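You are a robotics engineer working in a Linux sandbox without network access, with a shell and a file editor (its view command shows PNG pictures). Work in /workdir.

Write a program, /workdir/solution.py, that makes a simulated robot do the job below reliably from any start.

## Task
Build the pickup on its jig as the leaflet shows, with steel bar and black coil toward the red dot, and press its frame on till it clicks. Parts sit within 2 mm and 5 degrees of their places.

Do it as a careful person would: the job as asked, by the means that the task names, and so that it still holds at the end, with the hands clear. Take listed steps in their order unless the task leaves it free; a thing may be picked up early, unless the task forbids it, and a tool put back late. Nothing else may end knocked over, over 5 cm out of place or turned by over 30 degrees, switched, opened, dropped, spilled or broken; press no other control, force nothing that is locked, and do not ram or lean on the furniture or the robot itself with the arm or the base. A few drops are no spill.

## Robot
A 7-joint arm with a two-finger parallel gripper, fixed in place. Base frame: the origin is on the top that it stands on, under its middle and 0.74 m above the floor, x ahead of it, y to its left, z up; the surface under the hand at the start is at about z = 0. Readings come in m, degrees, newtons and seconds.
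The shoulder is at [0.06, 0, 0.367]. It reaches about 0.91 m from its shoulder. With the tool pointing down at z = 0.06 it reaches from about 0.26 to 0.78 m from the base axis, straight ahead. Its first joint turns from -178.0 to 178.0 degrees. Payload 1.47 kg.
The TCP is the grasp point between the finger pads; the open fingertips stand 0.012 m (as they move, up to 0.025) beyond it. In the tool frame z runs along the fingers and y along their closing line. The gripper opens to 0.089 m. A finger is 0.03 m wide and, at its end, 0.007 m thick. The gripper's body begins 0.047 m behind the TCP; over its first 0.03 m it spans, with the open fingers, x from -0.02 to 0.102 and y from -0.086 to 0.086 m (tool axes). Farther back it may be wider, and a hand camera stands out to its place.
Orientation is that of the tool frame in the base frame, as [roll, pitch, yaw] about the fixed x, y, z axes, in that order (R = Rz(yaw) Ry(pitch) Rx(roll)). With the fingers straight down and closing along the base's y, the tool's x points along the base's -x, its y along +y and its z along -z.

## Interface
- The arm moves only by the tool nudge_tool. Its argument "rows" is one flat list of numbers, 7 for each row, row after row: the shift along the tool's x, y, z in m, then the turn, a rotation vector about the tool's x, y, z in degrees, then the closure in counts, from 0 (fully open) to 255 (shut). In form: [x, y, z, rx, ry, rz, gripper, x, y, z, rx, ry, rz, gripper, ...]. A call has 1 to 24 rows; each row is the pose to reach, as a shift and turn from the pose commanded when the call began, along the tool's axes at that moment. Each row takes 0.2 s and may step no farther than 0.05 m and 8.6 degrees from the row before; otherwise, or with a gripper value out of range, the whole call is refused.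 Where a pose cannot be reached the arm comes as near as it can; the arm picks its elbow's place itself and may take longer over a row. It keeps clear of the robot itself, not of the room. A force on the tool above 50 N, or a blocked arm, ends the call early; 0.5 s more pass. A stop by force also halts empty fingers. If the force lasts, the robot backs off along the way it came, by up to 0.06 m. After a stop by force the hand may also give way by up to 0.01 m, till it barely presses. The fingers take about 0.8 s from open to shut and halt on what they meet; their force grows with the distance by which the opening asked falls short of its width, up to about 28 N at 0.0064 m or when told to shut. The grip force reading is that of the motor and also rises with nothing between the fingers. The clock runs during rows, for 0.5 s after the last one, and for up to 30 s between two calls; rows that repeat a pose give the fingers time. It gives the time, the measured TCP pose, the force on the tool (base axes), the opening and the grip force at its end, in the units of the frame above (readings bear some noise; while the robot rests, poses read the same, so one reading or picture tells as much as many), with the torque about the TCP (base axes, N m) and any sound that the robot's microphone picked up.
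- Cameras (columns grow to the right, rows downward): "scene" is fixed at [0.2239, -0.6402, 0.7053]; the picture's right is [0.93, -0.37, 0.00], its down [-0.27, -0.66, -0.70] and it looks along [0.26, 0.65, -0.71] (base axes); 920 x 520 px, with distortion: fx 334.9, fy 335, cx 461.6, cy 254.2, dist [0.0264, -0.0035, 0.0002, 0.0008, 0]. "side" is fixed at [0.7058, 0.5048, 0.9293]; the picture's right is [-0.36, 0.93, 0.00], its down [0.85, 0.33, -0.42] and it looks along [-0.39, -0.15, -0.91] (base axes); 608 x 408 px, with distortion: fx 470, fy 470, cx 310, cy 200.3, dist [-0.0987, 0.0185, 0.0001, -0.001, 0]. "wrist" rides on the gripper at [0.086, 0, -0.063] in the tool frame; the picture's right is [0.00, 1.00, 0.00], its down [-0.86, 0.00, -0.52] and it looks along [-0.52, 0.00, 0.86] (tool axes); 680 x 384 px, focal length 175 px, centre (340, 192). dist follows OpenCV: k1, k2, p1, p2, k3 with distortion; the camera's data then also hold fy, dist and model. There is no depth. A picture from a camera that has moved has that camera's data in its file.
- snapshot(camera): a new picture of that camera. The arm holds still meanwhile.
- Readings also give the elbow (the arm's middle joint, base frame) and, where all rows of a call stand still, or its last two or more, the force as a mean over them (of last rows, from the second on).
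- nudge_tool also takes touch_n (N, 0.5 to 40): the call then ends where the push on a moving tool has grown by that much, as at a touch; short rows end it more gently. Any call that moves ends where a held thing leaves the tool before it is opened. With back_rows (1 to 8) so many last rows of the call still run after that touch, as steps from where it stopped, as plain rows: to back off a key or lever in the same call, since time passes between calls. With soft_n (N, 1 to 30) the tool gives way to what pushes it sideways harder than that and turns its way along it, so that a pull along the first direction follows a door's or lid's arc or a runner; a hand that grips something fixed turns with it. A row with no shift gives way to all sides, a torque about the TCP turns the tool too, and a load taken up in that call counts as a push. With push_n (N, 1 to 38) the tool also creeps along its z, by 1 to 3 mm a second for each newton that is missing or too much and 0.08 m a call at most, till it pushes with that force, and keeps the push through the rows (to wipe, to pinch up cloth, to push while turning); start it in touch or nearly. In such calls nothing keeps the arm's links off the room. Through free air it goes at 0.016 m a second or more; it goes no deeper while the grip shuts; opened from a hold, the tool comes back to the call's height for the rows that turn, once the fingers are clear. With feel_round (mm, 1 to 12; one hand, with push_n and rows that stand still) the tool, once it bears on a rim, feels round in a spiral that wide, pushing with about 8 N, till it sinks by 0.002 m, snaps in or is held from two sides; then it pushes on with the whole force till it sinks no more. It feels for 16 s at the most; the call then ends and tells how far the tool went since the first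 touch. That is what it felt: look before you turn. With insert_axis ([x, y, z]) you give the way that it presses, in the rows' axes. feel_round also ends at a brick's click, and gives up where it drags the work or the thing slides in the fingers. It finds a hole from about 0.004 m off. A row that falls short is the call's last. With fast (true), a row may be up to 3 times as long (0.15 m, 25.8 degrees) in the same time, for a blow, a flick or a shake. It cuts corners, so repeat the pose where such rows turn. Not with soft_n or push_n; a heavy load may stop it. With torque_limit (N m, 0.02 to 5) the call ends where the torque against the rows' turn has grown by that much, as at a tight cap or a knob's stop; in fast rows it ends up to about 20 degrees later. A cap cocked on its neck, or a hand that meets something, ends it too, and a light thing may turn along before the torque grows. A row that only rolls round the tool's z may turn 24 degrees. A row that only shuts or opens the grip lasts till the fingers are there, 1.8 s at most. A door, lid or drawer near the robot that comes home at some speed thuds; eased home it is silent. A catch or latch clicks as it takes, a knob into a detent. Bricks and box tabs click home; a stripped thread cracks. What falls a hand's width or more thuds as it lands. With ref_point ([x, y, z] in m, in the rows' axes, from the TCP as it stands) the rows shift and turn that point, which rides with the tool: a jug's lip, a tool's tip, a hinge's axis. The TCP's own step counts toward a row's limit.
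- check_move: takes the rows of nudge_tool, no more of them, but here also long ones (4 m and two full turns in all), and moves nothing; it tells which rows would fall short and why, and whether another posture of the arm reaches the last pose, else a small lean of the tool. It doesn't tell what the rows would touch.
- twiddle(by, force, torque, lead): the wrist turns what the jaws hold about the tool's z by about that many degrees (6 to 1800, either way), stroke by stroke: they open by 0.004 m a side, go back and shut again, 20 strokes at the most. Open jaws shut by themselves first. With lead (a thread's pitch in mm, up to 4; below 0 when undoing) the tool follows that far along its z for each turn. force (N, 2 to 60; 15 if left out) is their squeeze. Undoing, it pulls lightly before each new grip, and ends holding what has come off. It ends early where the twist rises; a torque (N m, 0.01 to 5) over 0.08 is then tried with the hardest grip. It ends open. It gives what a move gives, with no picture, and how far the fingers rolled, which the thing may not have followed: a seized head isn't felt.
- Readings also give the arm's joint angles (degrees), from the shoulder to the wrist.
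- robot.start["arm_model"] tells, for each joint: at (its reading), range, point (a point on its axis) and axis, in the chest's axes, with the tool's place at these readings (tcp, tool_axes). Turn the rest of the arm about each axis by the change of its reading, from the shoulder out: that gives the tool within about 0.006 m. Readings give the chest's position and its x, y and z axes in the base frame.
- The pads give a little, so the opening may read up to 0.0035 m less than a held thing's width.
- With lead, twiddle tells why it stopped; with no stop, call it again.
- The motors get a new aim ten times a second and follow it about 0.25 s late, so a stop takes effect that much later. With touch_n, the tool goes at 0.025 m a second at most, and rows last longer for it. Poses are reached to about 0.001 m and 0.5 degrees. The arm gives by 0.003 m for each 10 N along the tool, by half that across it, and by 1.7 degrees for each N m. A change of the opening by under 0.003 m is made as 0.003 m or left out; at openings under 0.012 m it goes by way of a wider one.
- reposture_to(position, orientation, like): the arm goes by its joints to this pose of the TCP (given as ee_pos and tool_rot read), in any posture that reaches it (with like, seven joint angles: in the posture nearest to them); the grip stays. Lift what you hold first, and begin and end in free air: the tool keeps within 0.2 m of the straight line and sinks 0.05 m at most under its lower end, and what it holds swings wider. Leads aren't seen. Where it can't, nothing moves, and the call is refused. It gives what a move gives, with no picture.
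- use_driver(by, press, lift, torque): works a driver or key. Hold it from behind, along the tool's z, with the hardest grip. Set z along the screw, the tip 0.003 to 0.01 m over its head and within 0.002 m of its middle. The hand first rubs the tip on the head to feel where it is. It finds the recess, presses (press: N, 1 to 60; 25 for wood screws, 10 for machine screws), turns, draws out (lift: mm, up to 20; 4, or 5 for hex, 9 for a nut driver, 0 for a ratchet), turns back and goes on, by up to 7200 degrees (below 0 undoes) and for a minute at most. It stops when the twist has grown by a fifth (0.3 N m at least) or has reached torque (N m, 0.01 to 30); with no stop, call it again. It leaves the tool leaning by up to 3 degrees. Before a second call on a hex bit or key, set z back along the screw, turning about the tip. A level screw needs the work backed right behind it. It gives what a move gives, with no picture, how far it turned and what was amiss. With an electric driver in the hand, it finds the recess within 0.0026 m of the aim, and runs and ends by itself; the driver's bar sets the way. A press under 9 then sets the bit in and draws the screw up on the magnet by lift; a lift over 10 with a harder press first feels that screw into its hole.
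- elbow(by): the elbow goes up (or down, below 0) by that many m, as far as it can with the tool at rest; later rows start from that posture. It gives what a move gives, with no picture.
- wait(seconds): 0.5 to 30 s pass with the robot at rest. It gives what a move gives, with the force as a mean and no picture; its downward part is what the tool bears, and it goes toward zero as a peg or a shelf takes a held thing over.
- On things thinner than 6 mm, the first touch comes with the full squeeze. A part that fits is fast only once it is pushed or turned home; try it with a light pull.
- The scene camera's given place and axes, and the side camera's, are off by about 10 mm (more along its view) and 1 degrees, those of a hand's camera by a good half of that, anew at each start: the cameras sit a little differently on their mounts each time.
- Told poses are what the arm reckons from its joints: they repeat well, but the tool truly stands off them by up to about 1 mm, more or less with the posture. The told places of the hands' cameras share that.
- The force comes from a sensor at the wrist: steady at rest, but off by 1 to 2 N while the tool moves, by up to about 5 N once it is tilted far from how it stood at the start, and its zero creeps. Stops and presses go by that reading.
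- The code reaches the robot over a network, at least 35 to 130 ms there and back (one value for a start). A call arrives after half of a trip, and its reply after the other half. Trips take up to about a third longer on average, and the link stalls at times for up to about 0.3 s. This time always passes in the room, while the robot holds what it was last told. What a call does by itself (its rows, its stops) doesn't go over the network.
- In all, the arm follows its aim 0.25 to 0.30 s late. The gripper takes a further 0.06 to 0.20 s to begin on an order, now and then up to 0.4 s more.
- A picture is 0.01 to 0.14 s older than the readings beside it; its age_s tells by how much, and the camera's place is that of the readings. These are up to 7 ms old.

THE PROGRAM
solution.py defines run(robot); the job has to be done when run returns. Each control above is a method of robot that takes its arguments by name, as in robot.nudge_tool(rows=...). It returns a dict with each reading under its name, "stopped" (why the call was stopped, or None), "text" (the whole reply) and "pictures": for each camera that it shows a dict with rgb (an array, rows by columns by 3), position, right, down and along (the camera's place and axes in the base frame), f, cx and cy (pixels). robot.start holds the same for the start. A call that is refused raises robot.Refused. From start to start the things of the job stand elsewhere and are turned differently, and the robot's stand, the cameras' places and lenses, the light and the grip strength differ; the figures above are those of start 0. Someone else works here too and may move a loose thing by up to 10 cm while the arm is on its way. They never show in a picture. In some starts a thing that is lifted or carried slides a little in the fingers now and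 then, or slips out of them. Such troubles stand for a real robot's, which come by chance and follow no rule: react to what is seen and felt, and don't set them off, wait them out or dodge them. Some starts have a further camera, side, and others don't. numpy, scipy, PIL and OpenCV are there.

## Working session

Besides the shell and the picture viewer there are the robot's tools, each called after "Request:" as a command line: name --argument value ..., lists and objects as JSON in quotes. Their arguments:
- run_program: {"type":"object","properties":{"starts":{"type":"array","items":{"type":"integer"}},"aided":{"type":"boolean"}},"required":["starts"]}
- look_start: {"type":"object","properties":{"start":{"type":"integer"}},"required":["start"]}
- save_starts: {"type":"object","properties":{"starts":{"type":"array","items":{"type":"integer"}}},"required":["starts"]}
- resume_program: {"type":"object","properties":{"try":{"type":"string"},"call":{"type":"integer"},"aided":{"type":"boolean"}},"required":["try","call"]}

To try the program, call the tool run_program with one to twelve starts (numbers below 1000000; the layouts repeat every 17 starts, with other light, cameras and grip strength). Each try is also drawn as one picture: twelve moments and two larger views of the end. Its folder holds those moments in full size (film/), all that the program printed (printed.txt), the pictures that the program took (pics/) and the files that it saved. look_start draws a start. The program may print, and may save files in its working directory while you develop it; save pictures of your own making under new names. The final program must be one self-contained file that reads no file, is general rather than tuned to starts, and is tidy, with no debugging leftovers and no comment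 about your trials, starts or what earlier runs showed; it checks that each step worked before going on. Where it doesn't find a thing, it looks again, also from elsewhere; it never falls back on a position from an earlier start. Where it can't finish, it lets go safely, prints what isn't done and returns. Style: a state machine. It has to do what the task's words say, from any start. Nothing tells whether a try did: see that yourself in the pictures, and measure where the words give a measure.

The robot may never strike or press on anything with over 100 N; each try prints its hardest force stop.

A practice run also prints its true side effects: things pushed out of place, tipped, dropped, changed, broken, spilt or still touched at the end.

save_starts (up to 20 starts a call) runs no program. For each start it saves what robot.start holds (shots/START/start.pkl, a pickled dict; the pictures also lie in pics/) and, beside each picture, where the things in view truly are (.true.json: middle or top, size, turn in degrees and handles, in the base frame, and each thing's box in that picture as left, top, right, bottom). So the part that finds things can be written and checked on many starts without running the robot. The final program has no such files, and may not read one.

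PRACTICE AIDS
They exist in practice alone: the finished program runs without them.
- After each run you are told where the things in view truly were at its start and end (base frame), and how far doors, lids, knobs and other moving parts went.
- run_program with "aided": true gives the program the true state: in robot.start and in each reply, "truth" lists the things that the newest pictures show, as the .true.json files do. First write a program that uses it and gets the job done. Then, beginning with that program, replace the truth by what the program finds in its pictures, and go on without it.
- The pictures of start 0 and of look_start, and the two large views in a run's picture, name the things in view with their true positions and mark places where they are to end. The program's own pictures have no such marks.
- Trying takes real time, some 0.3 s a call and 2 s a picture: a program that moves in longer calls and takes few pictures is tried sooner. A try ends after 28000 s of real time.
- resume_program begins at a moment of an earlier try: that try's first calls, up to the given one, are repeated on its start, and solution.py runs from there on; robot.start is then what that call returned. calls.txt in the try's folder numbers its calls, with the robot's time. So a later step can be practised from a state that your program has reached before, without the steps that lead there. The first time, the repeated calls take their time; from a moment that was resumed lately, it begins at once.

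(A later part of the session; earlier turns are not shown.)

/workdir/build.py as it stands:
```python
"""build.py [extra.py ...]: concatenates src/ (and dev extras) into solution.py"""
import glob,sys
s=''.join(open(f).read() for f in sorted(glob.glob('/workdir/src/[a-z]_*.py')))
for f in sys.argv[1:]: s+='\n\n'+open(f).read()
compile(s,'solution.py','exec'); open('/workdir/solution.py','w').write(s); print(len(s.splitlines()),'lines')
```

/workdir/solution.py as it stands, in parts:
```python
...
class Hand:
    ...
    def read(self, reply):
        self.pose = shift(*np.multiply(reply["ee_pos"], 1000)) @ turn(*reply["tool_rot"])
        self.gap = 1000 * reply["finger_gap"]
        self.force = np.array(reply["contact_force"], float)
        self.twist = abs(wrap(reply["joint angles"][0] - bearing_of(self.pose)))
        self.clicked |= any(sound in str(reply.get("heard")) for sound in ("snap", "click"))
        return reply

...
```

```bash
cd /workdir && cat src/d_search.py
```

```text
# ---------------------------------------------------------------- searching in pictures

class EdgeMap:
    """The edges of a view that known bodies don't explain.

    Each pixel holds the edge's normal as a complex number of twice its angle, so that the edge's
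    polarity drops out, and a weight: 0 where the view tells nothing, and less for what is far off.
    """

    def __init__(self, view, known=(), furniture=None):
        self.view, self.eye = view, view.camera[:3, 3]
        image = 12 * view.image ** 0.6
        image = 2 * image - image.mean(2, keepdims=True)
        normals = ((cv2.Sobel(image, -1, 1, 0) + 1j * cv2.Sobel(image, -1, 0, 1)) ** 2).sum(2) / 64
        power = np.abs(normals)
        ridges = cv2.morphologyEx(np.sqrt(power), cv2.MORPH_TOPHAT, np.ones((7, 7))) ** 2
        normals *= ridges / (cv2.dilate(ridges, np.ones((3, 3))) + 30 + 6 * np.median(power)) / (power + 1e-6)
        self.fine = np.dstack([normals.real, normals.imag, np.ones_like(power)])
        self.weigh(self.usable(known, furniture))

    def weigh(self, weight):
        self.fine *= weight[..., None]
        self.coarse = cv2.GaussianBlur(self.fine, (0, 0), 1.3) * np.float32([2.2, 2.2, 1.0])

    def usable(self, known, furniture):
        view, (rows, columns) = self.view, self.view.rgb.shape[:2]
        pixels = np.dstack(np.meshgrid(np.arange(1.5, columns, 4), np.arange(1.5, rows, 4)))
        ground = view.on_level(pixels.reshape(-1, 2), 0.0)
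        weight = view.shows(ground) / (1 + (norm(ground - self.eye, axis=1) / (self.eye[2] + 90)) ** 4)
        if furniture is not None:
            weight *= ~furniture.grown(5).hide(ground, self.eye)
        weight = cv2.resize(weight.reshape(pixels.shape[:2]).astype(np.float32), (columns, rows))
        for body in known:
            edges = view.visible_edges(body, known)
            ends = apply(view.pose_of(body), edges[:, :1] + np.array([[-3.5], [3.5]]) * edges[:, 1:2])
            cv2.polylines(weight, list(np.round(view.project(ends)).astype(np.int32)), False, 0.0, 2)
        return weight

    def blank(self, boxes):
        """Leaves out all that these boxes cover."""
        weight = np.ones(self.fine.shape[:2], np.float32)
        for corners in boxes.grown(2.0).corners():
            if apply(inv(self.view.camera), corners)[:, 2].min() > 15:
                cv2.fillConvexPoly(weight, cv2.convexHull(np.round(self.view.project(corners)).astype(np.int32)), 0.0)
        self.weigh(weight)

    def response(self, edges, poses, layers):
        """For a shape at each pose: how well its edges are borne out, and the weight of that, by edge sample."""
        points, directions, first, second = edges.astype(np.float32).transpose(1, 2, 0)
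        local = (inv(self.view.camera) @ poses).astype(np.float32)
        eye = -np.einsum("nji,nj->ni", local[:, :3, :3], local[:, :3, 3])
        facing = np.maximum(*(eye @ face - (points * face).sum(0) for face in (first, second)))
        x, y, z = (local[:, :3, :3] @ points + local[:, :3, 3:]).transpose(1, 0, 2)
        dx, dy, dz = (local[:, :3, :3] @ directions).transpose(1, 0, 2)
        z = np.maximum(z, 1.0)
        x, y = x / z, y / z
        dx, dy = dx - x * dz, dy - y * dz
        column, row = self.view.middle.astype(np.float32)
        focal = np.float32(self.view.focal)
        real, imag, weight = cv2.remap(layers, column + focal * x, row + focal * y, cv2.INTER_LINEAR).transpose(2, 0, 1)
        agreement = (real * (dy * dy - dx * dx) - imag * 2 * dx * dy) / (dx * dx + dy * dy + 1e-6)
        seen = facing > 0.12 * norm(eye, axis=1, keepdims=True)
        return np.minimum(agreement, weight) * seen, weight * seen

    def sightings(self, count, area, random):
        """Pairs of pixels that lie along unexplained edges over an area, the clearer edges more often."""
        normals = self.coarse[..., 0] + 1j * self.coarse[..., 1]
        rows, columns = np.nonzero(np.abs(normals) > 0.25 * self.coarse[..., 2] + 0.02)
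        pixels, normals = np.c_[columns, rows].astype(float), normals[rows, columns]
        odds = np.abs(normals) ** 2 * area(self.view.on_level(pixels, 15.0))
        picks = np.repeat(np.arange(len(odds)), random.poisson(odds * count / max(odds.sum(), 20)))
        along = 1j * np.sqrt(normals[picks] / np.abs(normals[picks]))
        return pixels[picks], pixels[picks] + np.c_[along.real, along.imag]


def support(edges, poses, maps, fine=False):
    """How well the pictures bear out a shape's edges at each pose: about 0 for none and 1 for all of them."""
    found, sought = np.zeros((2, len(poses), len(edges)), np.float32)
    for edge_map in maps:
        agreement, weight = edge_map.response(edges, poses, edge_map.fine if fine else edge_map.coarse)
        found += agreement
        sought += weight
    return found.sum(1) / (np.maximum(sought, 0.35 * sought.max(1, keepdims=True)) + 0.1).sum(1)


class Relief:
    """The heights of the known things over the mat, in cells of 1 mm."""

    CORNER = np.array([-300, -900])

    def __init__(self, boxes):
        self.heights = np.zeros((1800, 1300), np.float32)
        for corners in sorted(boxes.corners(), key=lambda corners: corners[:, 2].max()):
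            hull = cv2.convexHull(np.round(corners[:, :2] - self.CORNER).astype(np.int32))
            cv2.fillConvexPoly(self.heights, hull, float(corners[:, 2].max()))

    def under(self, points):
        cells = np.clip(np.round(points[..., :2] - self.CORNER).astype(int), 0, (1299, 1799))
        return self.heights[cells[..., 1], cells[..., 0]]


def roll_of(pose):
    """How a part lies: upright (0), on a side (90 or -90) or on its top (180)."""
    return 90 * round(np.degrees(np.arctan2(pose[2, 1], pose[2, 2])) / 90)


def footing(part, roll):
    """The middle of the face that a part lies on, as a pose in its frame, and its size as it lies."""
    corners = apply(turn(x=roll), part.shape.boxes.corners().reshape(-1, 3))
    low, high = corners.min(0), corners.max(0)
    size = part.shape.size if roll % 180 == 0 else high - low
    return turn(x=-roll) @ shift(0, (low[1] + high[1]) / 2, low[2]), size


class Lie:
    """A part on one of its faces. Its states are rows of x, y, lift over what bears it, roll, pitch and heading."""

    SLOPES = np.array(list(itertools.product(range(-40, 41, 10), range(-36, 37, 6))), np.float32)

    def __init__(self, part, roll, relief):
        foot, self.size = footing(part, roll)
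        self.part, self.relief, self.from_foot = part, relief, inv(foot)
        corners = part.shape.boxes.at(self.from_foot).corners()
        self.sole = np.concatenate([
            outline(*(high - low)[:2] / 2, low[2], spacing=5)[:, 0] + (*(low + high)[:2] / 2, 0)
            for low, high in zip(corners.min(1), corners.max(1)) if min((high - low)[:2]) > 4])

    def footprints(self, states):
        """The poses of the face that it lies on, and the points of its underside, at a height of 0."""
        poses = np.tile(np.eye(4), (len(states), 1, 1))
        poses[:, :3, :3] = Rotation.from_euler("xyz", states[:, 3:], degrees=True).as_matrix()
        poses[:, :2, 3] = states[:, :2]
        return poses, self.sole @ poses[:, :3, :3].transpose(0, 2, 1) + poses[:, None, :3, 3]

    def poses(self, states):
        poses, points = self.footprints(states)
        poses[:, 2, 3] = (self.relief.under(points) - points[..., 2]).max(1) + states[:, 2]
        return poses @ self.from_foot

    def tipped(self, states):
        """Level states, each tipped so that its middle comes to rest as low as it can."""
        heights = self.relief.under(self.footprints(states)[1]) - self.sole[:, 2].astype(np.float32)
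        uneven = np.ptp(heights + self.sole[:, 2], axis=1) > 1
        rises = (np.tan(np.radians(self.SLOPES)) @ (self.sole[:, 1::-1] * (1, -1)).T).astype(np.float32)
        middles = np.array([(heights[uneven] - rise).max(1) for rise in rises])
        states[uneven, 3:5] = self.SLOPES[(middles + 0.01 * norm(self.SLOPES, axis=1, keepdims=True)).argmin(0)]
        return states

    def guesses(self, maps, area, count, random):
        """States that put one of the long upper edges on an edge in a picture."""
        length, breadth, height = self.size
        states = []
        for edge_map in maps:
            pixels, further = edge_map.sightings(count / len(maps), area, random)
            view, draws = edge_map.view, random.uniform(-1, 1, (3, len(pixels)))
            level = self.relief.under(view.on_level(pixels, 15.0)) + height + 20 * np.maximum(draws[0], 0)
            points = view.on_level(pixels, level)
            along = unit(view.on_level(further, level) - points)
            points += (along.T * draws[1] * length / 2 + np.cross(UP, along).T * np.sign(draws[2]) * breadth / 2).T
            headings = np.degrees(np.arctan2(along[:, 1], along[:, 0])) + 180 * random.integers(2, size=len(pixels))
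            states.append(np.c_[points[:, :2], np.zeros((len(points), 3)), headings])
        return self.tipped(np.concatenate(states))

    def climb(self, states, maps, random):
        """Improves each state by ever smaller random steps. Gives the states and their support."""
        edges = self.part.shape.edges
        edges = edges[::1 + len(edges) // 110]
        for scale in (1.0, 1.0, 0.8, 0.6, 0.5, 0.4, 0.3, 0.25, 0.2):
            steps = random.normal(size=(len(states), 36, 6)) * scale * (4, 1.6, 2, 10, 5, 4)
            steps *= random.random(steps.shape) < 0.55
            steps[:, 0] = 0
            slide = (steps[..., 0] + 1j * steps[..., 1]) * np.exp(1j * np.radians(states[:, 5:]))
            steps[..., 0], steps[..., 1] = slide.real, slide.imag
            trials = (states[:, None] + steps).reshape(-1, 6)
            trials[:, 3:5] = trials[:, 3:5].clip(-48, 48)
            scores = support(edges, self.poses(trials), maps, fine=scale < 0.45) - 0.008 * np.abs(trials[:, 2])
            best = scores.reshape(len(states), -1).argmax(1) + 36 * np.arange(len(states))
            states, scores = trials[best], scores[best]
        return states, scores


def distinct(states, scores, count, spacing):
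    """The best states that lie apart from each other."""
    kept = []
    for index in np.argsort(-scores)[:1500]:
        apart = states[kept] - states[index]
        if np.all(norm(apart[:, :2], axis=1) + np.abs(wrap(2 * apart[:, 5])) / 4 > spacing):
            kept.append(index)
            if len(kept) == count:
                break
    return kept


def shades(points, views, screens):
    """The middle red level at the points, for each near view that shows most of them."""
    levels = []
    for view in views:
        eye = view.camera[:3, 3]
        seen = view.shows(points) & ~screens.hide(points, eye) & (norm(points - eye, axis=1) < 1.7 * eye[2])
        if seen.mean() > 0.5:
            levels.append(np.median(sample(view.image, view.project(points[seen])[None])[0, :, 0]))
    return np.array(levels)


class Search:
    """A search for loose parts in some views of the bench."""

    def __init__(self, bench, views, area):
        self.bench, self.views, self.area = bench, views, area
        self.furniture = bench.furniture()
        self.maps = [EdgeMap(view, bench.fixtures(), self.furniture) for view in views]
        self.known = [body.boxes for body in bench.fixtures()]
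        self.random = np.random.default_rng(len(views))
        for body in bench.loose.values():
            self.settle(body)

    def settle(self, body):
        self.known.append(body.boxes)
        for edge_map in self.maps:
            edge_map.blank(body.boxes)

    def merit(self, part, pose, score):
        """Above 0 if the part may be there: its edges' support, less for a tone that it shouldn't show."""
        foot, (length, breadth, height) = footing(part, roll_of(pose))
        points = apply(pose @ foot, outline(length / 2 - 4, breadth / 2 - 1.6, height, spacing=2)[:, 0])
        levels = shades(points, self.views, Boxes.joined([*self.known, self.furniture]).grown(-1)) / self.bench.wood
        extremes = np.array([levels.min(), levels.max()]) if len(levels) else np.array([0.6, 0.6])
        return score / part.clarity - 0.45 - 1.2 * np.abs(extremes - extremes.clip(*np.transpose(part.tones))).sum()

    def candidates(self, part):
        """Likely poses of a part, as pairs of merit and body, the best first."""
        relief, found = Relief(Boxes.joined(self.known)), []
        edges = part.shape.edges[::1 + len(part.shape.edges) // 50]
        for roll in part.lies:
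            lie = Lie(part, roll, relief)
            states = lie.guesses(self.maps, self.area, 6000, self.random)
            if not len(states):
                continue
            states = states[distinct(states, support(edges, lie.poses(states), self.maps), 18, 7)]
            states, scores = lie.climb(states, self.maps, self.random)
            kept = distinct(states, scores, 7, 12)
            for score, pose in zip(scores[kept], lie.poses(states[kept])):
                body = Body(part.shape, pose)
                merit = self.merit(part, pose, score) - 0.03 * (roll != 0)
                if merit > 0 and body.boxes.clearance(self.furniture, 1) > -3:
                    found.append((merit, body))
        return sorted(found, key=lambda entry: -entry[0])[:8]

    def examine(self, part, guesses):
        """Fits a part closely from each guess, every way round. Gives the best merit and its body."""
        turns = [turn()] + [turn(z=180)] * (not part.reversible)
        turns += [way @ turn(x=180) for way in turns if 180 in part.lies]
        middle, fits = shift(z=part.shape.size[2] / 2), []
        for guess, way in itertools.product(guesses, turns):
            body = Body(part.shape, guess @ middle @ way @ inv(middle), (2, 2, 2, 6, 4, 4))
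            adjust([body], self.views, self.bench.bodies(without=part), reaches=(3, 2, 1.5, 1.2))
            score = support(part.shape.edges, body.pose[None], self.maps, fine=True)[0]
            fits.append((self.merit(part, body.pose, score), body))
        return max(fits, key=lambda fit: fit[0], default=(0.0, None))

    def bedded(self, part, pose):
        """A measured pose, made level if it is about that of the part lying flat on what is under it."""
        if 180 not in part.lies and roll_of(pose) % 360 >= 180:
            pose = pose @ shift(z=part.shape.size[2]) @ turn(x=180)
        lie = Lie(part, roll_of(pose), Relief(Boxes.joined(self.known)))
        centre = (pose @ shift(z=part.shape.size[2] / 2))[:3, 3]
        state = np.array([[*centre[:2], 0, 0, 0, heading_of(pose)]])
        level = lie.poses(state)[0]
        level[:2, 3] += (centre - apply(level, (0, 0, part.shape.size[2] / 2)))[:2]
        corners = part.shape.boxes.corners().reshape(-1, 3)
        doubt = 4.0 if np.ptp(lie.relief.under(lie.footprints(state)[1])) < 1 else 2.2
        return level if np.abs(apply(level, corners) - apply(pose, corners))[:, 2].max() < doubt else pose

    def find(self, parts):
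        """The bodies of as many of the parts as are found. Large ones go first, since their rims look like bars."""
        found = {}
        for group in ([part for part in parts if part.shape.size[1] > 30], parts, parts):
            group = [part for part in group if part not in found]
            for part, body in zip(group, best_choice([self.candidates(part) for part in group])[1]):
                if body:
                    found[part] = body
                    self.settle(body)
        return found


def best_choice(options, taken=()):
    """The greatest sum of merits, with one body or None from each list, such that no two bodies overlap."""
    if not options:
        return 0.0, []
    best, ceiling = (-1.0, []), sum(entries[0][0] for entries in options[1:] if entries)
    for merit, body in [*options[0], (0.0, None)]:
        if merit + ceiling > best[0] and not (body and any(overlap(body, other) for other in taken)):
            total, rest = best_choice(options[1:], (*taken, body) if body else taken)
            best = max(best, (merit + total, [body, *rest]), key=lambda entry: entry[0])
    return best


def overlap(first, second):
    """Whether two bodies stand in each other's place, seen from above."""
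    columns = [Boxes(body.centre[None] * (1, 1, 0), turn(z=heading_of(body.pose))[None, :3, :3],
                     np.array([[body.shape.size[0] / 2, body.shape.size[1] / 2, 20.0]])) for body in (first, second)]
    return columns[0].clearance(columns[1], 1) < 0.5


def clear_share(body, views, maps, others, edges_of=None):
    """The mean agreement of the pictures with a body's visible edges; edges_of may pick among them."""
    found = sought = 0.0
    for view, edge_map in zip(views, maps):
        edges = view.visible_edges(body, [body, *others])
        edges = edges_of(edges, view) if edges_of else edges
        if len(edges):
            agreement, weight = edge_map.response(edges, view.pose_of(body)[None], edge_map.fine)
            found, sought = found + agreement.sum(), sought + weight.sum()
    return found / (sought + 3)


def presence(part, body, under, views):
    """About 1 if the views show a part on the bodies under it, and about 0 or less if they don't.

    Its own edges count where those bodies don't explain them, and the edges that it should hide count against it.
    """
    own = clear_share(body, views, [EdgeMap(view, under) for view in views], under) / part.clarity
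    cover, base = body.boxes.grown(-1), under[-1]
    hidden = clear_share(base, views, [EdgeMap(view) for view in views], under,
                         lambda edges, view: edges[cover.hide(apply(base.pose, edges[:, 0]), view.camera[:3, 3])])
    return own - 2 * hidden


def find_in_hand(part, pose, view):
    """The body of a held part, which may have slid and turned between the pads, and how clearly it shows.

    One view tells little of the distance, so a slide is taken to be downward where that fits as well.
    """
    pivot, maps = shift(*apply(pose, (0, 0, part.shape.size[2] / 2))), [EdgeMap(view)]
    odds = np.array((0.1, 0.1, 0.03, 0.03, 0.015, 0.03))
    slides = np.array(list(itertools.product(range(-6, 7, 2), [0], range(13), [0], range(-32, 33, 4), [0])))
    poses = np.array([pivot @ from_step(slide) @ inv(pivot) @ pose for slide in slides])
    scores = support(part.shape.edges, view.tool @ poses, maps) / part.clarity - norm(slides * odds, axis=1)
    fits = []
    for guess in (pose, *poses[np.argsort(-scores)[:6]]):
        body = Body(part.shape, guess, (0.5, 0.5, 1.5, 2, 2, 0.7), held=True)
        adjust([body], [view], reaches=(2, 1.5, 1.2, 1.2))
        score = clear_share(body, [view], maps, ()) / part.clarity
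        fits.append((score - norm(odds * to_step(inv(pivot) @ body.pose @ inv(pose) @ pivot)), score, body))
    _, score, body = max(fits, key=lambda fit: fit[0])
    return body, score


def red_spots(view):
    """The middles of the patches that could be the jig's red dot, the reddest first."""
    image = cv2.GaussianBlur(view.image, (0, 0), 0.7)
    redness, spots = image[..., 0] / (image[..., 1:].max(2) + 1) * (image[..., 0] > 50), []
    for least in (2.9, 2.3, 1.85, 1.5):
        _, _, stats, middles = cv2.connectedComponentsWithStats((redness > least).astype(np.uint8))
        middle, right, below = (view.on_level(middles + step, 20.0) for step in ((0, 0), (1, 0), (0, 1)))
        areas = stats[:, cv2.CC_STAT_AREA] * norm(np.cross(right - middle, below - middle), axis=1)
        spots += [spot for spot in middle[(areas > 110) & (areas < 500) & (norm(middle, axis=1) < 950)]
                  if all(norm(spot - known) > 4 for known in spots)]
    return spots


def find_jig(view):
    """The jig's pose from its red dot and the edges around it, or None."""
    poses = np.array([shift(x, y) @ turn(z=heading) @ shift(y=36)
                      for x, y, _ in red_spots(view) for heading in range(0, 360, 2)])
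    if not len(poses):
        return None
    edges = np.concatenate([JIG.edges, *(moved(RACK.edges[::4], x) for x in RACK_PLACES)])
    scores = support(edges, poses, [EdgeMap(view)])
    return poses[scores.argmax()] if scores.max() > 0.15 else None


def fit_jig(guess, views):
    """The jig's pose and the camera's mount that fit views from several sides, and the share of edges found.

    The camera is first shifted in the hand till the sightings of the red dot come together.
    """
    dot = apply(guess, (0, -36, 20))
    matrix, vector = [np.eye(5) / 8], [np.zeros(5)]
    for view in views:
        for spot in [spot for spot in red_spots(view) if norm(spot - dot) < 45][:1]:
            ray = spot - view.camera[:3, 3]
            slide = (np.eye(3) - np.outer(ray / ray[2], UP)) @ view.camera[:3, :3]
            matrix.append(np.c_[np.eye(2), -slide[:2]] * 200 / norm(ray))
            vector.append((spot - dot)[:2] * 200 / norm(ray))
    x, y, *offset = np.linalg.lstsq(np.concatenate(matrix), np.concatenate(vector), rcond=None)[0]
    for view in views:
        view.mount = view.mount @ shift(*offset)
    return refit_jig(shift(x, y) @ guess, views, (8, 6, 4, 3, 3, 2, 1.5, 1.2))


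def refit_jig(pose, views, reaches):
    jig = Body(JIG, pose, (10, 10, 0, 0, 0, 3))
    share, = adjust([jig], views, reaches=reaches, mount_slack=(6, 6, 6, 0.7, 0.7, 0.7))
    return jig.pose, views[0].mount, share


def find_leaflet(frame, views):
    """The pose of the leaflet's sheet, which leans back from a line behind the jig, or None."""
    maps = [EdgeMap(view) for view in views]
    foot = straight((-210, 0, 0), (210, 0, 0), 8)
    sides = [straight((x, 0, 0), (x, 200, 0), 8) for x in (-210, 210)]
    poses = np.array([frame @ shift(0, y) @ turn(x=63, z=yaw) for y in range(130, 300, 3) for yaw in range(-14, 15)])
    poses = poses[np.argsort(-support(drawn(foot[8:-8]), poses, maps))[:25]]
    poses = np.array([pose @ shift(x) for pose in poses for x in range(-120, 121, 3)])
    scores = support(drawn(foot, *sides), poses, maps)
    return poses[scores.argmax()] if scores.max() > 0.2 else None
```

```bash
cd /workdir && cat src/e_hand.py src/f_plan.py; cat exp/log.py
```

```text
# ---------------------------------------------------------------- the hand

OPEN = 88.8
SHOULDER = np.array([60.0, 0.0, 367.0])


class Setback(Exception):
    """A step went wrong, so that the bench has to be looked at afresh."""


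def bearing_of(pose):
    x, y, _ = pose[:3, 3] - SHOULDER
    return float(np.degrees(np.arctan2(y, x)))


def wrist_roll(pose):
    """About the angle of the last joint at a pose."""
    return float(wrap(bearing_of(pose) - heading_of(pose)))


class Hand:
    """The robot's controls, in mm and poses.

    aim is where the last order takes the tool and pose where it was read; twist tells how far the
    shoulder is turned away from the tool.
    """

    def __init__(self, robot):
        self.robot = robot
        self.mount = View.MOUNT
        self.closure = 0
        self.clicked = False
        self.read(robot.start)
        self.aim = self.pose

    def read(self, reply):
        self.pose = shift(*np.multiply(reply["ee_pos"], 1000)) @ turn(*reply["tool_rot"])
        self.gap = 1000 * reply["finger_gap"]
        self.force = np.array(reply["contact_force"], float)
        self.twist = abs(wrap(reply["joint angles"][0] - bearing_of(self.pose)))
        self.clicked |= any(sound in str(reply.get("heard")) for sound in ("snap", "click"))
        return reply

    def follow(self, poses, **options):
        """Goes through the poses, one a row. Tells whether a touch that was asked for ended the move."""
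        for start in range(0, len(poses), 20):
            leg = poses[start:start + 20]
            steps = [to_step(inv(self.aim) @ pose) for pose in leg]
            rows = [float(value) for step in steps for value in (*step[:3] / 1000, *step[3:], self.closure)]
            stopped = self.read(self.robot.nudge_tool(rows=rows, **options))["stopped"]
            self.aim = self.pose if stopped else leg[-1]
            if stopped and "touch_n" not in options:
                raise Setback(stopped)
            if stopped:
                return True
        return False

    def line_to(self, pose, stride=45.0, **options):
        step = to_step(inv(self.aim) @ pose)
        count = int(max(norm(step[:3]) / stride, norm(step[3:]) / 8)) + 1
        return self.follow([self.aim @ from_step(step * k / count) for k in range(1, count + 1)], **options)

    def rise(self, distance, stride=10.0, **options):
        return self.line_to(shift(z=distance) @ self.aim, stride, **options)

    def open_to(self, gap):
        closure = int(np.clip(round(255 * (1 - gap / OPEN)), 0, 255))
        if closure != self.closure:
            self.closure = closure
            self.follow([self.aim])

    def rest(self):
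        """Waits till the arm has stopped creeping."""
        for _ in range(5):
            before = self.pose
            self.read(self.robot.wait(seconds=0.5))
            if norm(self.pose[:3, 3] - before[:3, 3]) < 0.15:
                break
        self.aim = self.pose

    def settle(self, goal):
        """Goes to a pose close by and works off what the servos leave."""
        for _ in range(4):
            self.line_to(goal, stride=10)
            self.rest()
            error = to_step(inv(goal) @ self.pose)
            if norm(error[:2]) < 0.25 and abs(error[5]) < 0.2:
                break

    def look(self):
        self.rest()
        return View(self.robot.snapshot(camera="wrist")["pictures"]["wrist"], self.pose, self.mount, self.gap)

    def unwind(self, pose):
        """Rises over everything and goes to a pose by the joints, into the posture with the elbow up."""
        self.rise(max(370 - self.aim[2, 3], 1), stride=45)
        self.read(self.robot.reposture_to(
            position=list(pose[:3, 3] / 1000),
            orientation=list(Rotation.from_matrix(pose[:3, :3]).as_euler("xyz", degrees=True)),
            like=[bearing_of(pose), 0, 0, 120, 0, 60, wrist_roll(pose)]))
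        self.rest()

    def bear_down(self, most, depth):
        """Pushes down ever harder till it clicks, giving way to what pushes the tool aside."""
        top = self.pose[2, 3]
        for _ in range(16):
            if self.clicked or self.force[2] > most or top - self.pose[2, 3] > depth:
                break
            self.line_to(shift(*np.clip(0.2 * self.force[:2], -1.0, 1.0), -1.5) @ self.aim, stride=1.0)
        self.line_to(shift(z=0.5) @ self.pose, stride=3.0)


# ---------------------------------------------------------------- planning

PALM = Boxes.spanning((-38, 38, -60, 60, -150, -60), (30, 106, -45, 45, -110, -47), (-55, 55, -55, 55, -290, -150))
STAND = Boxes.spanning((-140, 135, -135, 260, 0, 102), (-5, 125, -65, 65, 102, 420))
SHELVES = Boxes.spanning((-800, -288, 210, 500, 0, 330), (288, 800, 210, 500, 0, 330))
SHEET = Boxes.spanning((-215, 215, -3, 300, -60, 5))
MAT = Boxes.spanning((-1200, 1200, -1200, 1200, -100, 0))
HOVER = 36.0


def hand_boxes(gap):
    return Boxes.joined([finger_boxes(gap), PALM])


def reachable(pose):
    """Whether the arm gets to a pose with its elbow up and no joint at its limit."""
    axis = pose[:3, 2]
    flange = pose[:3, 3] - 247 * axis - SHOULDER
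    inward = -flange * (1, 1, 0)
    wrist = flange + 76 * unit(inward - axis * (inward @ axis))
    return norm(wrist[:2]) > 135 and 168 < norm(wrist) < 641 and abs(wrist_roll(pose)) < 158


def lean_and_heading(pose):
    """A tool pose as a lean (a level rotation vector) after a heading that the last joint can follow."""
    axis = np.cross(-UP, pose[:3, 2])
    lean = unit(axis) * (180 - tilt_of(pose))
    upright = from_step(np.r_[0, 0, 0, -lean]) @ pose
    return lean, bearing_of(pose) - wrap(bearing_of(pose) - heading_of(upright))


def glide(start, goal, stride):
    """Rows from one pose to another that turn the way round that the last joint allows."""
    first, last = (np.r_[pose[:3, 3], np.hstack(lean_and_heading(pose))] for pose in (start, goal))
    change = last - first
    count = int(max(norm(change[:3]) / stride, (norm(change[3:6]) + abs(change[6])) / 8)) + 1
    states = [first + change * k / count for k in range(1, count + 1)]
    return [from_step(state[:6]) @ turn(x=180, z=state[6]) for state in states] if norm(change) > 0.01 else []


def raised(pose, height):
    return placed(pose, (*pose[:2, 3], max(pose[2, 3], height)))


class Bench:
    """What is known of the bench: its fixtures, the stack built so far and the loose parts.

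    base is the pose of the baseplate in its seat, and wood the red level of the jig in the pictures.
    """

    def __init__(self, jig_pose, leaflet=None):
        self.jig = Body(JIG, jig_pose)
        self.leaflet = jig_pose @ shift(0, 145) @ turn(x=63) if leaflet is None else leaflet
        self.base = jig_pose @ shift(z=BASEPLATE_HEIGHT)
        self.wood = 200.0
        self.built = []
        self.loose = {}

    @property
    def frame(self):
        return self.jig.pose

    def stack(self, without=None):
        parts = tuple(part for part in self.built if part is not without)
        return [Body(stack_shape(parts), self.base)] if parts else []

    def fixtures(self):
        return [self.jig, *(Body(RACK, self.frame @ shift(x)) for x in RACK_PLACES), *self.stack()]

    def bodies(self, without=None):
        return [*self.fixtures(), *(body for part, body in self.loose.items() if part is not without)]

    def furniture(self):
        return Boxes.joined([STAND, SHELVES.at(self.frame), SHEET.at(self.leaflet)])

    def clutter(self, without=None):
        return Boxes.joined([MAT, *(body.boxes for body in self.bodies(without))])

    def seat_of(self, part):
        return self.base @ shift(*part.seat)

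    def is_seated(self, part, pose):
        """Whether a part at that pose lies in its seat, or as deep in it as it goes without a push."""
        ways = [turn(), turn(z=180)][:1 + part.reversible]
        errors = [np.abs(to_step(inv(self.seat_of(part) @ shift(z=part.proud)) @ pose @ way)) for way in ways]
        return any((error < (1.7, 1.7, 1.3 + part.proud, 9, 3, 3)).all() for error in errors)

    def seen_seated(self, part, views):
        """A part's body if the views show it in its seat, else None."""
        body, under = Body(part.shape, self.seat_of(part), (1, 1, 1, 2, 1, 1)), [self.jig, *self.stack(without=part)]
        adjust([body, self.jig], views, under[1:], reaches=(3, 2, 1.5, 1.2))
        return body if presence(part, body, under, views) > 0.45 and self.is_seated(part, body.pose) else None

    def strays(self, views):
        """Strikes parts that the views don't show in their seats off those built, from the top, and gives them."""
        struck = []
        for part in self.built[::-1]:
            if not any(covers(upper, part) for upper in self.built) and not self.seen_seated(part, views):
                self.built.remove(part)
                struck.append(part)
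        return struck

    def within_reach(self, points):
        """Whether each point lies on the part of the bench where things are sought."""
        return (np.abs(apply(inv(self.frame), points)[:, :2] - (0, -55)) < (400, 325)).all(1)

    def roomy(self, pose, gap, margin=10.0):
        """Whether the arm reaches a pose and the hand keeps clear of the furniture there."""
        return reachable(pose) and hand_boxes(gap).at(pose).clearance(self.furniture(), margin) >= margin

    def route(self, start, goal, gap, load=None):
        """Rows that lift the hand, take it across by the freest way and lower it. A load is carried low and slowly."""
        heights, stride = ((68, 86, 105, 170), 30) if load else ((105, 170), 45)
        moving = Boxes.joined([hand_boxes(gap), *([load.boxes] if load else [])])
        around, routes = Boxes.joined([self.clutter().grown(4), self.furniture()]), []
        for by_hub, height in itertools.product((False, True), heights):
            stops = [raised(start, height), raised(goal, height)]
            if by_hub:
                hub = apply(self.frame, (30, -70, max(height, 130)))
                stops[1:1] = [downward(hub, lean_and_heading(pose)[1]) for pose in (start, goal)]
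            hazard = sum(4 - moving.at(pose).clearance(around, 4) + (not reachable(pose))
                         for leg in itertools.pairwise(stops) for pose in [leg[0], *glide(*leg, 15)])
            routes.append((hazard, [start, *stops, goal]))
            if hazard == 0:
                break
        stops = min(routes, key=lambda route: route[0])[1]
        return [pose for leg in itertools.pairwise(stops) for pose in glide(*leg, stride)]


@dataclass(eq=False)
class Grip:
    """A way to hold a part: the tool's pose in the part's frame, the width between the pads, the play
    that each finger has before it closes, and by how much the width may shrink if the part turns flat."""
    tool: np.ndarray
    width: float
    play: float
    cost: float
    squeeze: float = 0.0

    @property
    def opening(self):
        return min(OPEN, self.width + 2 * self.play)


@dataclass(eq=False)
class Transfer:
    """How a part is taken, and its pose where it is set down; that is None if it goes to its seat."""
    part: Part
    grip: Grip
    spot: np.ndarray = None

    @property
    def roll(self):
        """The part's roll when it is set down."""
        return 0.0 if self.spot is None else np.degrees(np.arctan2(self.spot[2, 1], self.spot[2, 2]))


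def grip_pose(axis, flip, slide, tips, pitch, width):
    """The tool's pose over a thing's underside. The fingers close along its axis, with their middle
    slid along the other one and their lowest corner at the height of tips."""
    heading = (90 if axis == "x" else 0) + 180 * flip
    sideways = (0, slide) if axis == "x" else (slide, 0)
    corner = -15 * np.sign(pitch)
    return (shift(*sideways, tips) @ downward((0, 0, 0), heading) @ shift(corner) @ turn(y=pitch)
            @ shift(-corner, 0, -tip_depth(width)))


def seating_grips(part):
    for rank, (axis, slide, tips) in enumerate(part.grips):
        width = part.shape.size["xy".index(axis)]
        for flip, play in itertools.product((0, 1), (4.0, 2.2)):
            yield Grip(grip_pose(axis, flip, slide, tips, 0, width), width, play, rank - play / 2)


def any_grips(part, roll):
    """All grips whose pads get enough of the part's sides or ends.

    A narrow part can also be pinched with the hand leaning sideways, by two opposite long edges.
    """
    foot, (length, breadth, height) = footing(part, roll)
    bottom, top = (6.0, 8.5) if part is BASEPLATE else (0.0, height)
    middle = shift(z=(bottom + top) / 2)
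    depths = {max(1.3, bottom - 3), max(1.3, (bottom + top) / 2 - 1), max(1.3, top - 4)}
    depths, least_area = ({-3.0, 0.0}, 60) if part is FACE_PLATE else (depths, 20)
    ways = [("x", 0, length, breadth / 2 - 3 if breadth > 30 else 3.75, depths), ("y", 0, breadth, length / 2, depths)]
    for lean in (-36, -24, -12, 12, 24, 36) if breadth < 30 else ():
        cos, sin = np.cos(np.radians(lean)), abs(np.sin(np.radians(lean)))
        lower_edge = height / 2 - abs(height * cos - breadth * sin) / 2
        ways.append(("y", lean, breadth * cos + height * sin, length / 2, (lower_edge - 1.5, lower_edge - 3.5)))
    for axis, lean, width, half, depths in ways:
        base = foot @ middle @ turn(x=lean) @ inv(middle)
        across, up = np.meshgrid(np.linspace(-half, half, 21), np.linspace(bottom, top, 9))
        face = np.c_[across.ravel() * (axis == "y"), across.ravel() * (axis == "x"), up.ravel()]
        slides = np.linspace(-1, 1, 9) * (30 if axis == "y" else half + 8)
        for flip, slide, tips, pitch in itertools.product((0, 1), slides, depths, range(-36, 37, 12)):
            tool = grip_pose(axis, flip, slide, tips, pitch, width)
            x, _, z = apply(inv(tool), face).T
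            area = np.mean((np.abs(x) < 15) & (z < tip_depth(width))) * 2 * half * (top - bottom)
            if area > least_area:
                cost = (abs(slide) + abs(pitch) + abs(lean)) / 15 + 60 / area + (axis == "x" or lean != 0) + (tips == 0)
                squeeze = width - min(breadth, height) if lean else 0.0
                yield from (Grip(base @ tool, width, play, cost - play / 2, squeeze) for play in (4.5, 2.2))


def can_take(bench, part, pose, grip):
    """Whether the open hand gets down to a grip, and closes, without touching anything else.

    The thin face plate is taken with the fingertips right down on what it lies on.
    """
    tool, around = pose @ grip.tool, bench.clutter(without=part)
    least = -0.3 if part is FACE_PLATE else 0.6
    if not reachable(tool) or finger_boxes(grip.width).at(tool).clearance(around, 1) < least:
        return False
    around = Boxes.joined([around, part.shape.boxes.at(pose)])
    way_in = [backed_off(pose, grip, distance) for distance in (0, 8, 20, HOVER)]
    return all(hand_boxes(grip.opening).at(step).clearance(around, 1) >= 0.9 and bench.roomy(step, grip.opening, 6)
               for step in way_in)


def backed_off(pose, grip, distance):
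    """The tool's pose at some distance over its grip on a part."""
    return shift(*distance * (pose @ turn(x=-roll_of(pose)))[:3, 2]) @ pose @ grip.tool


def free_spots(bench, part):
    """Places on the open mat in front of the jig, the most convenient first."""
    clutter = Boxes.joined([bench.furniture(), *(body.boxes for body in bench.bodies(without=part))])
    spots = []
    for x, y in itertools.product(range(-150, 301, 25), range(-260, -109, 25)):
        spot = bench.frame @ shift(x, y)
        room = Boxes.spanning((-35, 35, -35, 35, 0, 30)).at(spot).clearance(clutter, 45)
        stretch = abs(norm((spot[:3, 3] - SHOULDER)[:2]) - 450)
        if room > 15:
            spots.append((np.hypot(x, y) + max(0, stretch - 50) * 3 - 6 * room, spot))
    return [spot for _, spot in sorted(spots, key=lambda entry: entry[0])[:4]]


def set_down_pose(bench, part, grip, roll, spots):
    """A pose just over the mat at which a part, held so and rolled so, can be let go; None if there is none."""
    held = Boxes.joined([part.shape.boxes, finger_boxes(grip.width).at(grip.tool)])
    around = bench.clutter(without=part)
    for spot, yaw in itertools.product(spots, (0, 180, 45, -135, -45, 135, 90, -90)):
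        level = spot @ turn(z=yaw)
        pose = level @ shift(z=-held.at(turn(x=roll)).corners()[..., 2].min()) @ turn(x=roll)
        tool = pose @ grip.tool
        if (abs(wrist_roll(tool)) < (120 if tilt_of(tool) > 150 else 50) and PALM.at(tool).clearance(around) > 8
                and bench.roomy(tool, OPEN) and bench.roomy(raised(tool, 105), OPEN)):
            return pose
    return None


def plan_seating(bench, part):
    """A transfer straight to the seat, if the part lies level and such a grip is free."""
    body = bench.loose[part]
    if tilt_of(inv(bench.frame) @ body.pose) > 4:
        return None
    twins = [body.pose, body.pose @ turn(z=180)][:1 + part.reversible]
    seat = bench.seat_of(part)
    options = [(grip.cost + (abs(wrist_roll(pose @ grip.tool)) + abs(wrist_roll(seat @ grip.tool))) / 400, pose, grip)
               for pose in twins for grip in seating_grips(part) if bench.roomy(seat @ grip.tool, grip.opening)]
    for _, pose, grip in sorted(options, key=lambda option: option[0]):
        if can_take(bench, part, pose, grip):
            body.pose = pose
            return Transfer(part, grip)
    return None


def plan_righting(bench, part, spots):
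    """A transfer that takes a fallen part by its ends and rolls it past the point where it tips onto the next face."""
    pose = bench.loose[part].pose
    roll = roll_of(pose)
    _, (length, breadth, height) = footing(part, roll)
    angle = max(52.0, np.degrees(np.arctan2(breadth, height)) + 14)
    options = []
    for grip, way in itertools.product(any_grips(part, roll), (-np.sign(roll),) if abs(roll) == 90 else (-1, 1)):
        rolled = turn(x=roll + way * angle)
        drop = (part.shape.boxes.at(rolled).corners()[..., 2].min()
                - finger_boxes(length).at(rolled @ grip.tool).corners()[..., 2].min())
        if grip.width == length and drop < 9 and tilt_of(rolled @ grip.tool) > 120:
            options.append((grip.cost + max(drop, 0), roll + way * angle, grip))
    for _, new_roll, grip in sorted(options, key=lambda option: option[0]):
        if can_take(bench, part, pose, grip):
            spot = set_down_pose(bench, part, grip, new_roll, spots)
            if spot is not None:
                return Transfer(part, grip, spot)
    return None


def plan_moving(bench, part, spots):
    """A transfer that lays a part level on the open mat."""
    pose = bench.loose[part].pose
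    roll = roll_of(pose)
    for grip in sorted(any_grips(part, roll), key=lambda grip: grip.cost + (180 - tilt_of(pose @ grip.tool)) / 30):
        if can_take(bench, part, pose, grip):
            spot = set_down_pose(bench, part, grip, roll, spots)
            if spot is not None:
                return Transfer(part, grip, spot)
    return None


def plan_transfer(bench, part):
    spots = free_spots(bench, part)
    direct = plan_righting(bench, part, spots) if roll_of(bench.loose[part].pose) else plan_seating(bench, part)
    return direct or plan_moving(bench, part, spots)


def viewpoints(bench, target, aside, earlier, start):
    """Poses for a close look at a point, best first: about so far aside of it, and from a side not yet seen."""
    options, clutter = [], bench.clutter()
    for heading, back, pitch, lift in itertools.product(range(0, 360, 20), (25, 60, 95), (0, 18), (0, 30)):
        facing = downward((0, 0, 0), heading, pitch)
        eye = target + back * turn(z=heading)[:3, 0]
        pose = placed(facing, (*(eye - apply(facing, View.MOUNT[:3, 3]))[:2], max(82, target[2] + 50) + lift))
        camera = apply(pose, View.MOUNT[:3, 3])
        novelty = min([norm((camera - view.camera[:3, 3])[:2]) for view in earlier] + [100])
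        swing = abs(lean_and_heading(pose)[1] - lean_and_heading(start)[1])
        options.append((0.6 * abs(back - aside) + 0.5 * pitch + lift + 0.12 * swing - novelty, pose))
    return (pose for _, pose in sorted(options, key=lambda option: option[0])
            if bench.roomy(pose, OPEN) and hand_boxes(OPEN).at(pose).clearance(clutter, 10) >= 10)


def jig_viewpoints(frame, lowest):
    """Poses for looks at the jig from several sides, ever closer."""
    for swing, back, height in ((0, 30, 200), (100, 50, 130), (20, 30, lowest), (-100, 50, lowest)):
        heading = bearing_of(frame) + swing
        yield downward(frame[:3, 3] + (back - 86) * turn(z=heading)[:3, 0] + (0, 0, height), heading)


def survey_viewpoints(bench, wide):
    """Poses over the bench's quarters, each drawn in toward the jig till there is room for the hand."""
    corners = ((170, -110), (170, 80), (-170, 80), (-170, -110))
    for swing, order in ((-40, 1), (40, -1)) if wide else ((-90, 1), (90, -1)):
        for corner in corners[::order]:
            poses = (bench.frame @ downward((*share * np.array(corner) * (1.5 if wide else 1), 170), swing)
                     for share in np.arange(1, 0, -0.1))
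            yield from itertools.islice((pose for pose in poses if bench.roomy(pose, OPEN, 15)), 1)
import pickle,time,traceback,warnings
warnings.simplefilter('ignore')
np.set_printoptions(precision=1,suppress=True,linewidth=170)
LOG=open('log.txt','w'); REC=[]; B=[None]; LAST={}
TN={BASEPLATE:'brass baseplate',MAGNET:'bar magnet',FRAME:'nickel pickup frame',FACE_PLATE:'walnut face plate',SPACER:'maple spacer',BLACK_COIL:'black coil',KEEPER:'steel keeper bar',CREAM_COIL:'cream coil'}
def p6(T): return np.r_[T[:3,3],Rotation.from_matrix(T[:3,:3]).as_euler('xyz',degrees=True)]
def log(*a): print(*a,file=LOG,flush=True)
def _wrap(owner,name,after=None,before=None):
    f=owner[name] if isinstance(owner,dict) else getattr(owner,name)
    def g(*a,**k):
        if before: before(*a,**k)
        r=f(*a,**k)
        if after: after(r,*a,**k)
        return r
    g.__name__=name
    if isinstance(owner,dict): owner[name]=g
    else: setattr(owner,name,g)
def _read(r,h,reply):
    LAST['q']=reply.get('joint angles'); LAST['t']=reply.get('t'); LAST['n']=LAST.get('n',-1)+1
    if reply.get('heard'): log('   heard',reply['heard'])
    if reply.get('stopped'): log('   stop',reply['stopped'][:60],h.pose[:3,3],h.force)
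    if 'short' in reply.get('text',''): log('   SHORT',[l for l in reply['text'].split('\n') if 'short' in l])
_wrap(Hand,'read',_read)
def _look(v,h):
    v.n=len(REC); LAST['n']+=1; b=B[0] and B[0].bench
    REC.append(dict(q=LAST['q'],told=v.told,mount=v.mount,gap=v.gap,f=v.focal,c=v.middle,state=LAST.get('state'),t=LAST['t'],png=cv2.imencode('.png',v.rgb)[1],
        held=B[0].held.pose if B[0].held else None,
        bench=b and dict(frame=b.frame,leaflet=b.leaflet,base=b.base,wood=b.wood,built=[STEPS.index(p) for p in b.built],loose={STEPS.index(p):x.pose for p,x in b.loose.items()})))
_wrap(Hand,'look',_look)
for _n in 'look_out calibrate survey inspect take relay approach insert check press recover finish'.split():
    def _b(s,_n=_n):
        B[0]=s; LAST['state']=_n; log(f"[{LAST['t']}s c{LAST['n']} v{len(REC)}] {_n}",s.bench and s.part and s.part.name or '','q',np.round(LAST['q']).astype(int))
    _wrap(Builder,_n,before=_b)
def rel(P): return p6(inv(B[0].bench.frame)@P)
_wrap(Search,'find',lambda r,s,parts:log('   found',*[f'{p.name}:{rel(r[p].pose).round().astype(int).tolist() if p in r else None}' for p in parts]))
_wrap(Search,'examine',lambda r,s,p,g:log('   examine',round(r[0],2),rel(r[1].pose)))
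_wrap(Bench,'is_seated',lambda r,b,p,P:norm(P[:2,3]-b.seat_of(p)[:2,3])<30 and log('   seated?',p.name,r,p6(inv(b.seat_of(p))@P)))
_wrap(globals(),'plan_transfer',lambda r,b,p:log('   plan',r and (r.spot is None or rel(r.spot),round(r.grip.width,1),r.grip.play,p6(r.grip.tool),'tilt',round(180-tilt_of(b.loose[p].pose@r.grip.tool)))))
_wrap(globals(),'find_in_hand',lambda r,p,P,v:log('   in hand',round(r[1],2),r[0].pose[:3,3]-P[:3,3],to_step(inv(P)@r[0].pose)[3:],'base',rel(B[0].bench.base)[[0,1,5]]))
_wrap(globals(),'presence',lambda r,p,*a:log('   presence',p.name,round(r,2)))
_wrap(globals(),'adjust',lambda r,bodies,views,*a,**k:LAST['state'] in('take','calibrate') and log('   share',(100*r).round().astype(int)))
_wrap(Builder,'sight_seat',lambda r,s,p:LAST.update(goal=r))
_wrap(Hand,'rise',lambda r,h,d,*a,**k:'soft_n' in k and log('   insert',h.pose[:3,3]-LAST['goal'][:3,3],h.force))
_wrap(Hand,'open_to',lambda r,h,g:g==0 and log('   gap',round(h.gap,1),h.force))
_wrap(Hand,'line_to',lambda r,h,*a,**k:k.get('stride')==1.0 and 'touch_n' not in k and log('     bear',round(h.pose[2,3]-tip_depth(h.gap),1),round(h.gap,1),h.force))
Builder.SETBACKS=5
_print=print
def print(*a,**k):
    _print(*a,**k) if k else (_print(f"{LAST['t']}s",*[str(x)[:150] for x in a]),log('!!',*a))
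def run(robot):
    t0=time.time()
    try: Builder(robot).run()
    except Exception: _print(traceback.format_exc()[-900:]); log(traceback.format_exc())
    finally: pickle.dump(REC,open('rec.pkl','wb')); _print('views',len(REC),'real',round(time.time()-t0),'cpu',round(time.process_time()))
```

```bash
cd /workdir && python3 build.py exp/log.py && python3 -c "import ast;ast.parse(open('solution.py').read())"
```

```text
1719 lines
```

Request:
run_program --starts '[35,34,39,40]'

```text
start 35: the program ran to its end; ended at 1122 s after 775 calls; force stops 0; side effects: none; picture: runs/023_start35/film.png
truly, at the start (base frame, m): brass baseplate middle [0.262, -0.056, 0.014], turned -145.0 degrees; bar magnet middle [0.254, 0.126, 0.003], turned -100.0 degrees; steel keeper bar middle [0.31, 0.163, 0.003], turned -179.0 degrees; maple spacer middle [0.549, 0.181, 0.018], turned 130.0 degrees; black coil middle [0.59, 0.026, 0.007], turned 109.0 degrees; cream coil middle [0.366, -0.003, 0.006], turned 110.0 degrees; walnut face plate middle [0.52, 0.007, 0.018], turned 0.0 degrees; nickel pickup frame middle [0.191, 0.175, 0.028], turned -55.0 degrees; leaflet middle [0.3, 0.367, 0.133], turned -7.0 degrees; copper wire spool middle [0.74, 0.384, 0.052], turned 0.0 degrees
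truly, at the end (base frame, m): brass baseplate middle [0.35, 0.098, 0.039], turned 0.0 degrees; bar magnet middle [0.35, 0.098, 0.039], turned 0.0 degrees; steel keeper bar middle [0.351, 0.088, 0.039], turned 180.0 degrees; maple spacer middle [0.351, 0.108, 0.039], turned 0.0 degrees; black coil middle [0.59, 0.026, 0.007], turned 109.0 degrees; cream coil middle [0.45, -0.113, 0.006], turned 0.0 degrees; walnut face plate middle [0.52, 0.007, 0.018], turned 0.0 degrees; nickel pickup frame middle [0.191, 0.175, 0.028], turned -55.0 degrees
546.4s Setback in 'approach': the magnet isn't in its seat any more
759.4s Setback in 'approach': the magnet isn't in its seat any more
878.9s Setback in 'survey': the magnet isn't to be seen
996.0s Setback in 'survey': the magnet isn't to be seen
1112.2s Setback in 'survey': the magnet isn't to be seen
1112.2s Not done: the magnet isn't in its seat; the cream coil isn't in its seat; the black coil isn't in its seat; the face plate isn't in its seat; the fram
views 141 real 715 cpu 76

start 34: the program ran to its end; ended at 932 s after 728 calls; force stops 0; side effects: none; picture: runs/023_start34/film.png
truly, at the start (base frame, m): brass baseplate middle [0.409, 0.29, 0.014], turned 100.0 degrees; bar magnet middle [0.497, 0.4, 0.003], turned -156.0 degrees; steel keeper bar middle [0.144, 0.376, 0.009], turned -47.0 degrees; maple spacer middle [0.219, 0.592, 0.003], turned 49.0 degrees; black coil middle [0.356, 0.641, 0.021], turned -63.0 degrees; cream coil middle [0.151, 0.489, 0.006], turned -72.0 degrees; walnut face plate middle [0.504, 0.514, 0.018], turned 45.0 degrees; nickel pickup frame middle [0.233, 0.324, 0.028], turned 45.0 degrees
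truly, at the end (base frame, m): brass baseplate middle [0.32, 0.458, 0.039], turned 45.0 degrees; bar magnet middle [0.321, 0.459, 0.039], turned -135.0 degrees; steel keeper bar middle [0.327, 0.451, 0.039], turned -135.0 degrees; maple spacer middle [0.314, 0.465, 0.038], turned -135.0 degrees; black coil middle [0.327, 0.452, 0.049], turned 45.0 degrees; cream coil middle [0.314, 0.465, 0.047], turned 45.0 degrees; walnut face plate middle [0.321, 0.459, 0.054], turned 44.0 degrees; nickel pickup frame middle [0.32, 0.458, 0.046], turned 45.0 degrees; leaflet middle [0.118, 0.67, 0.133], turned 46.0 degrees
535.9s Setback in 'take': stopped in row 5: the held thing left the tool; the commanded pose is now the measured one
930.5s The pickup is built and its frame has clicked.
views 102 real 608 cpu 29

start 39: the program ran to its end; ended at 1185 s after 847 calls; force stops 0; side effects: none; picture: runs/023_start39/film.png
truly, at the start (base frame, m): brass baseplate middle [0.229, -0.092, 0.02], turned 112.0 degrees; bar magnet middle [0.299, -0.008, 0.015], turned -50.0 degrees; steel keeper bar middle [0.437, -0.226, 0.009], turned 13.0 degrees; maple spacer middle [0.574, -0.133, 0.003], turned 151.0 degrees; black coil middle [0.267, -0.244, 0.007], turned -80.0 degrees; cream coil middle [0.183, -0.213, 0.006], turned 117.0 degrees; walnut face plate middle [0.408, -0.327, 0.018], turned -45.0 degrees; nickel pickup frame middle [0.4, -0.006, 0.012], turned -23.0 degrees; leaflet middle [0.602, 0.049, 0.133], turned -46.0 degrees; copper wire spool middle [0.25, 0.363, 0.22], turned -45.0 degrees; copper wire spool middle [0.263, 0.334, 0.052], turned -45.0 degrees
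truly, at the end (base frame, m): brass baseplate middle [0.352, -0.144, 0.039], turned -45.0 degrees; bar magnet middle [0.352, -0.144, 0.039], turned 135.0 degrees; steel keeper bar middle [0.345, -0.151, 0.039], turned -45.0 degrees; maple spacer middle [0.358, -0.138, 0.039], turned -45.0 degrees; black coil middle [0.267, -0.244, 0.007], turned -80.0 degrees; cream coil middle [0.292, -0.381, 0.006], turned -45.0 degrees; walnut face plate middle [0.408, -0.327, 0.018], turned -45.0 degrees; nickel pickup frame middle [0.4, -0.006, 0.012], turned -23.0 degrees
729.2s Setback in 'approach': the magnet isn't in its seat any more
842.4s Setback in 'survey': the magnet isn't to be seen
952.7s Setback in 'survey': the magnet isn't to be seen
1064.5s Setback in 'survey': the magnet isn't to be seen
1174.9s Setback in 'survey': the magnet isn't to be seen
1174.9s Not done: the magnet isn't in its seat; the cream coil isn't in its seat; the black coil isn't in its seat; the face plate isn't in its seat; the fram
views 150 real 687 cpu 86

start 40: the program ran to its end; ended at 1083 s after 793 calls; force stops 0; side effects: none; picture: runs/023_start40/film.png
truly, at the start (base frame, m): brass baseplate middle [0.273, 0.105, 0.02], turned -170.0 degrees; bar magnet middle [0.531, 0.163, 0.014], turned 17.0 degrees; steel keeper bar middle [0.545, 0.237, 0.019], turned 74.0 degrees; maple spacer middle [0.463, 0.278, 0.003], turned -118.0 degrees; black coil middle [0.658, 0.231, 0.007], turned 161.0 degrees; cream coil middle [0.382, 0.289, 0.006], turned 72.0 degrees; walnut face plate middle [0.57, 0.107, 0.018], turned 0.0 degrees; nickel pickup frame middle [0.462, 0.044, 0.012], turned 95.0 degrees
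truly, at the end (base frame, m): brass baseplate middle [0.4, 0.198, 0.039], turned -180.0 degrees; bar magnet middle [0.4, 0.197, 0.039], turned 0.0 degrees; steel keeper bar middle [0.401, 0.188, 0.039], turned -180.0 degrees; maple spacer middle [0.401, 0.207, 0.039], turned -180.0 degrees; black coil middle [0.658, 0.231, 0.007], turned 161.0 degrees; cream coil middle [0.549, -0.06, 0.006], turned 0.0 degrees; walnut face plate middle [0.57, 0.107, 0.018], turned 0.0 degrees; nickel pickup frame middle [0.462, 0.044, 0.012], turned 95.0 degrees; leaflet middle [0.457, 0.455, 0.133], turned 4.0 degrees; copper wire spool middle [0.79, 0.484, 0.052], turned 0.0 degrees
633.9s Setback in 'approach': the magnet isn't in its seat any more
748.6s Setback in 'survey': the magnet isn't to be seen
875.8s Setback in 'approach': the magnet isn't in its seat any more
971.0s Setback in 'inspect': the magnet isn't where it was
1080.4s Setback in 'inspect': the magnet isn't where it was
1080.4s Not done: the magnet isn't in its seat; the steel bar isn't in its seat; the cream coil isn't in its seat; the black coil isn't in its seat; the face 
views 137 real 622 cpu 61
```

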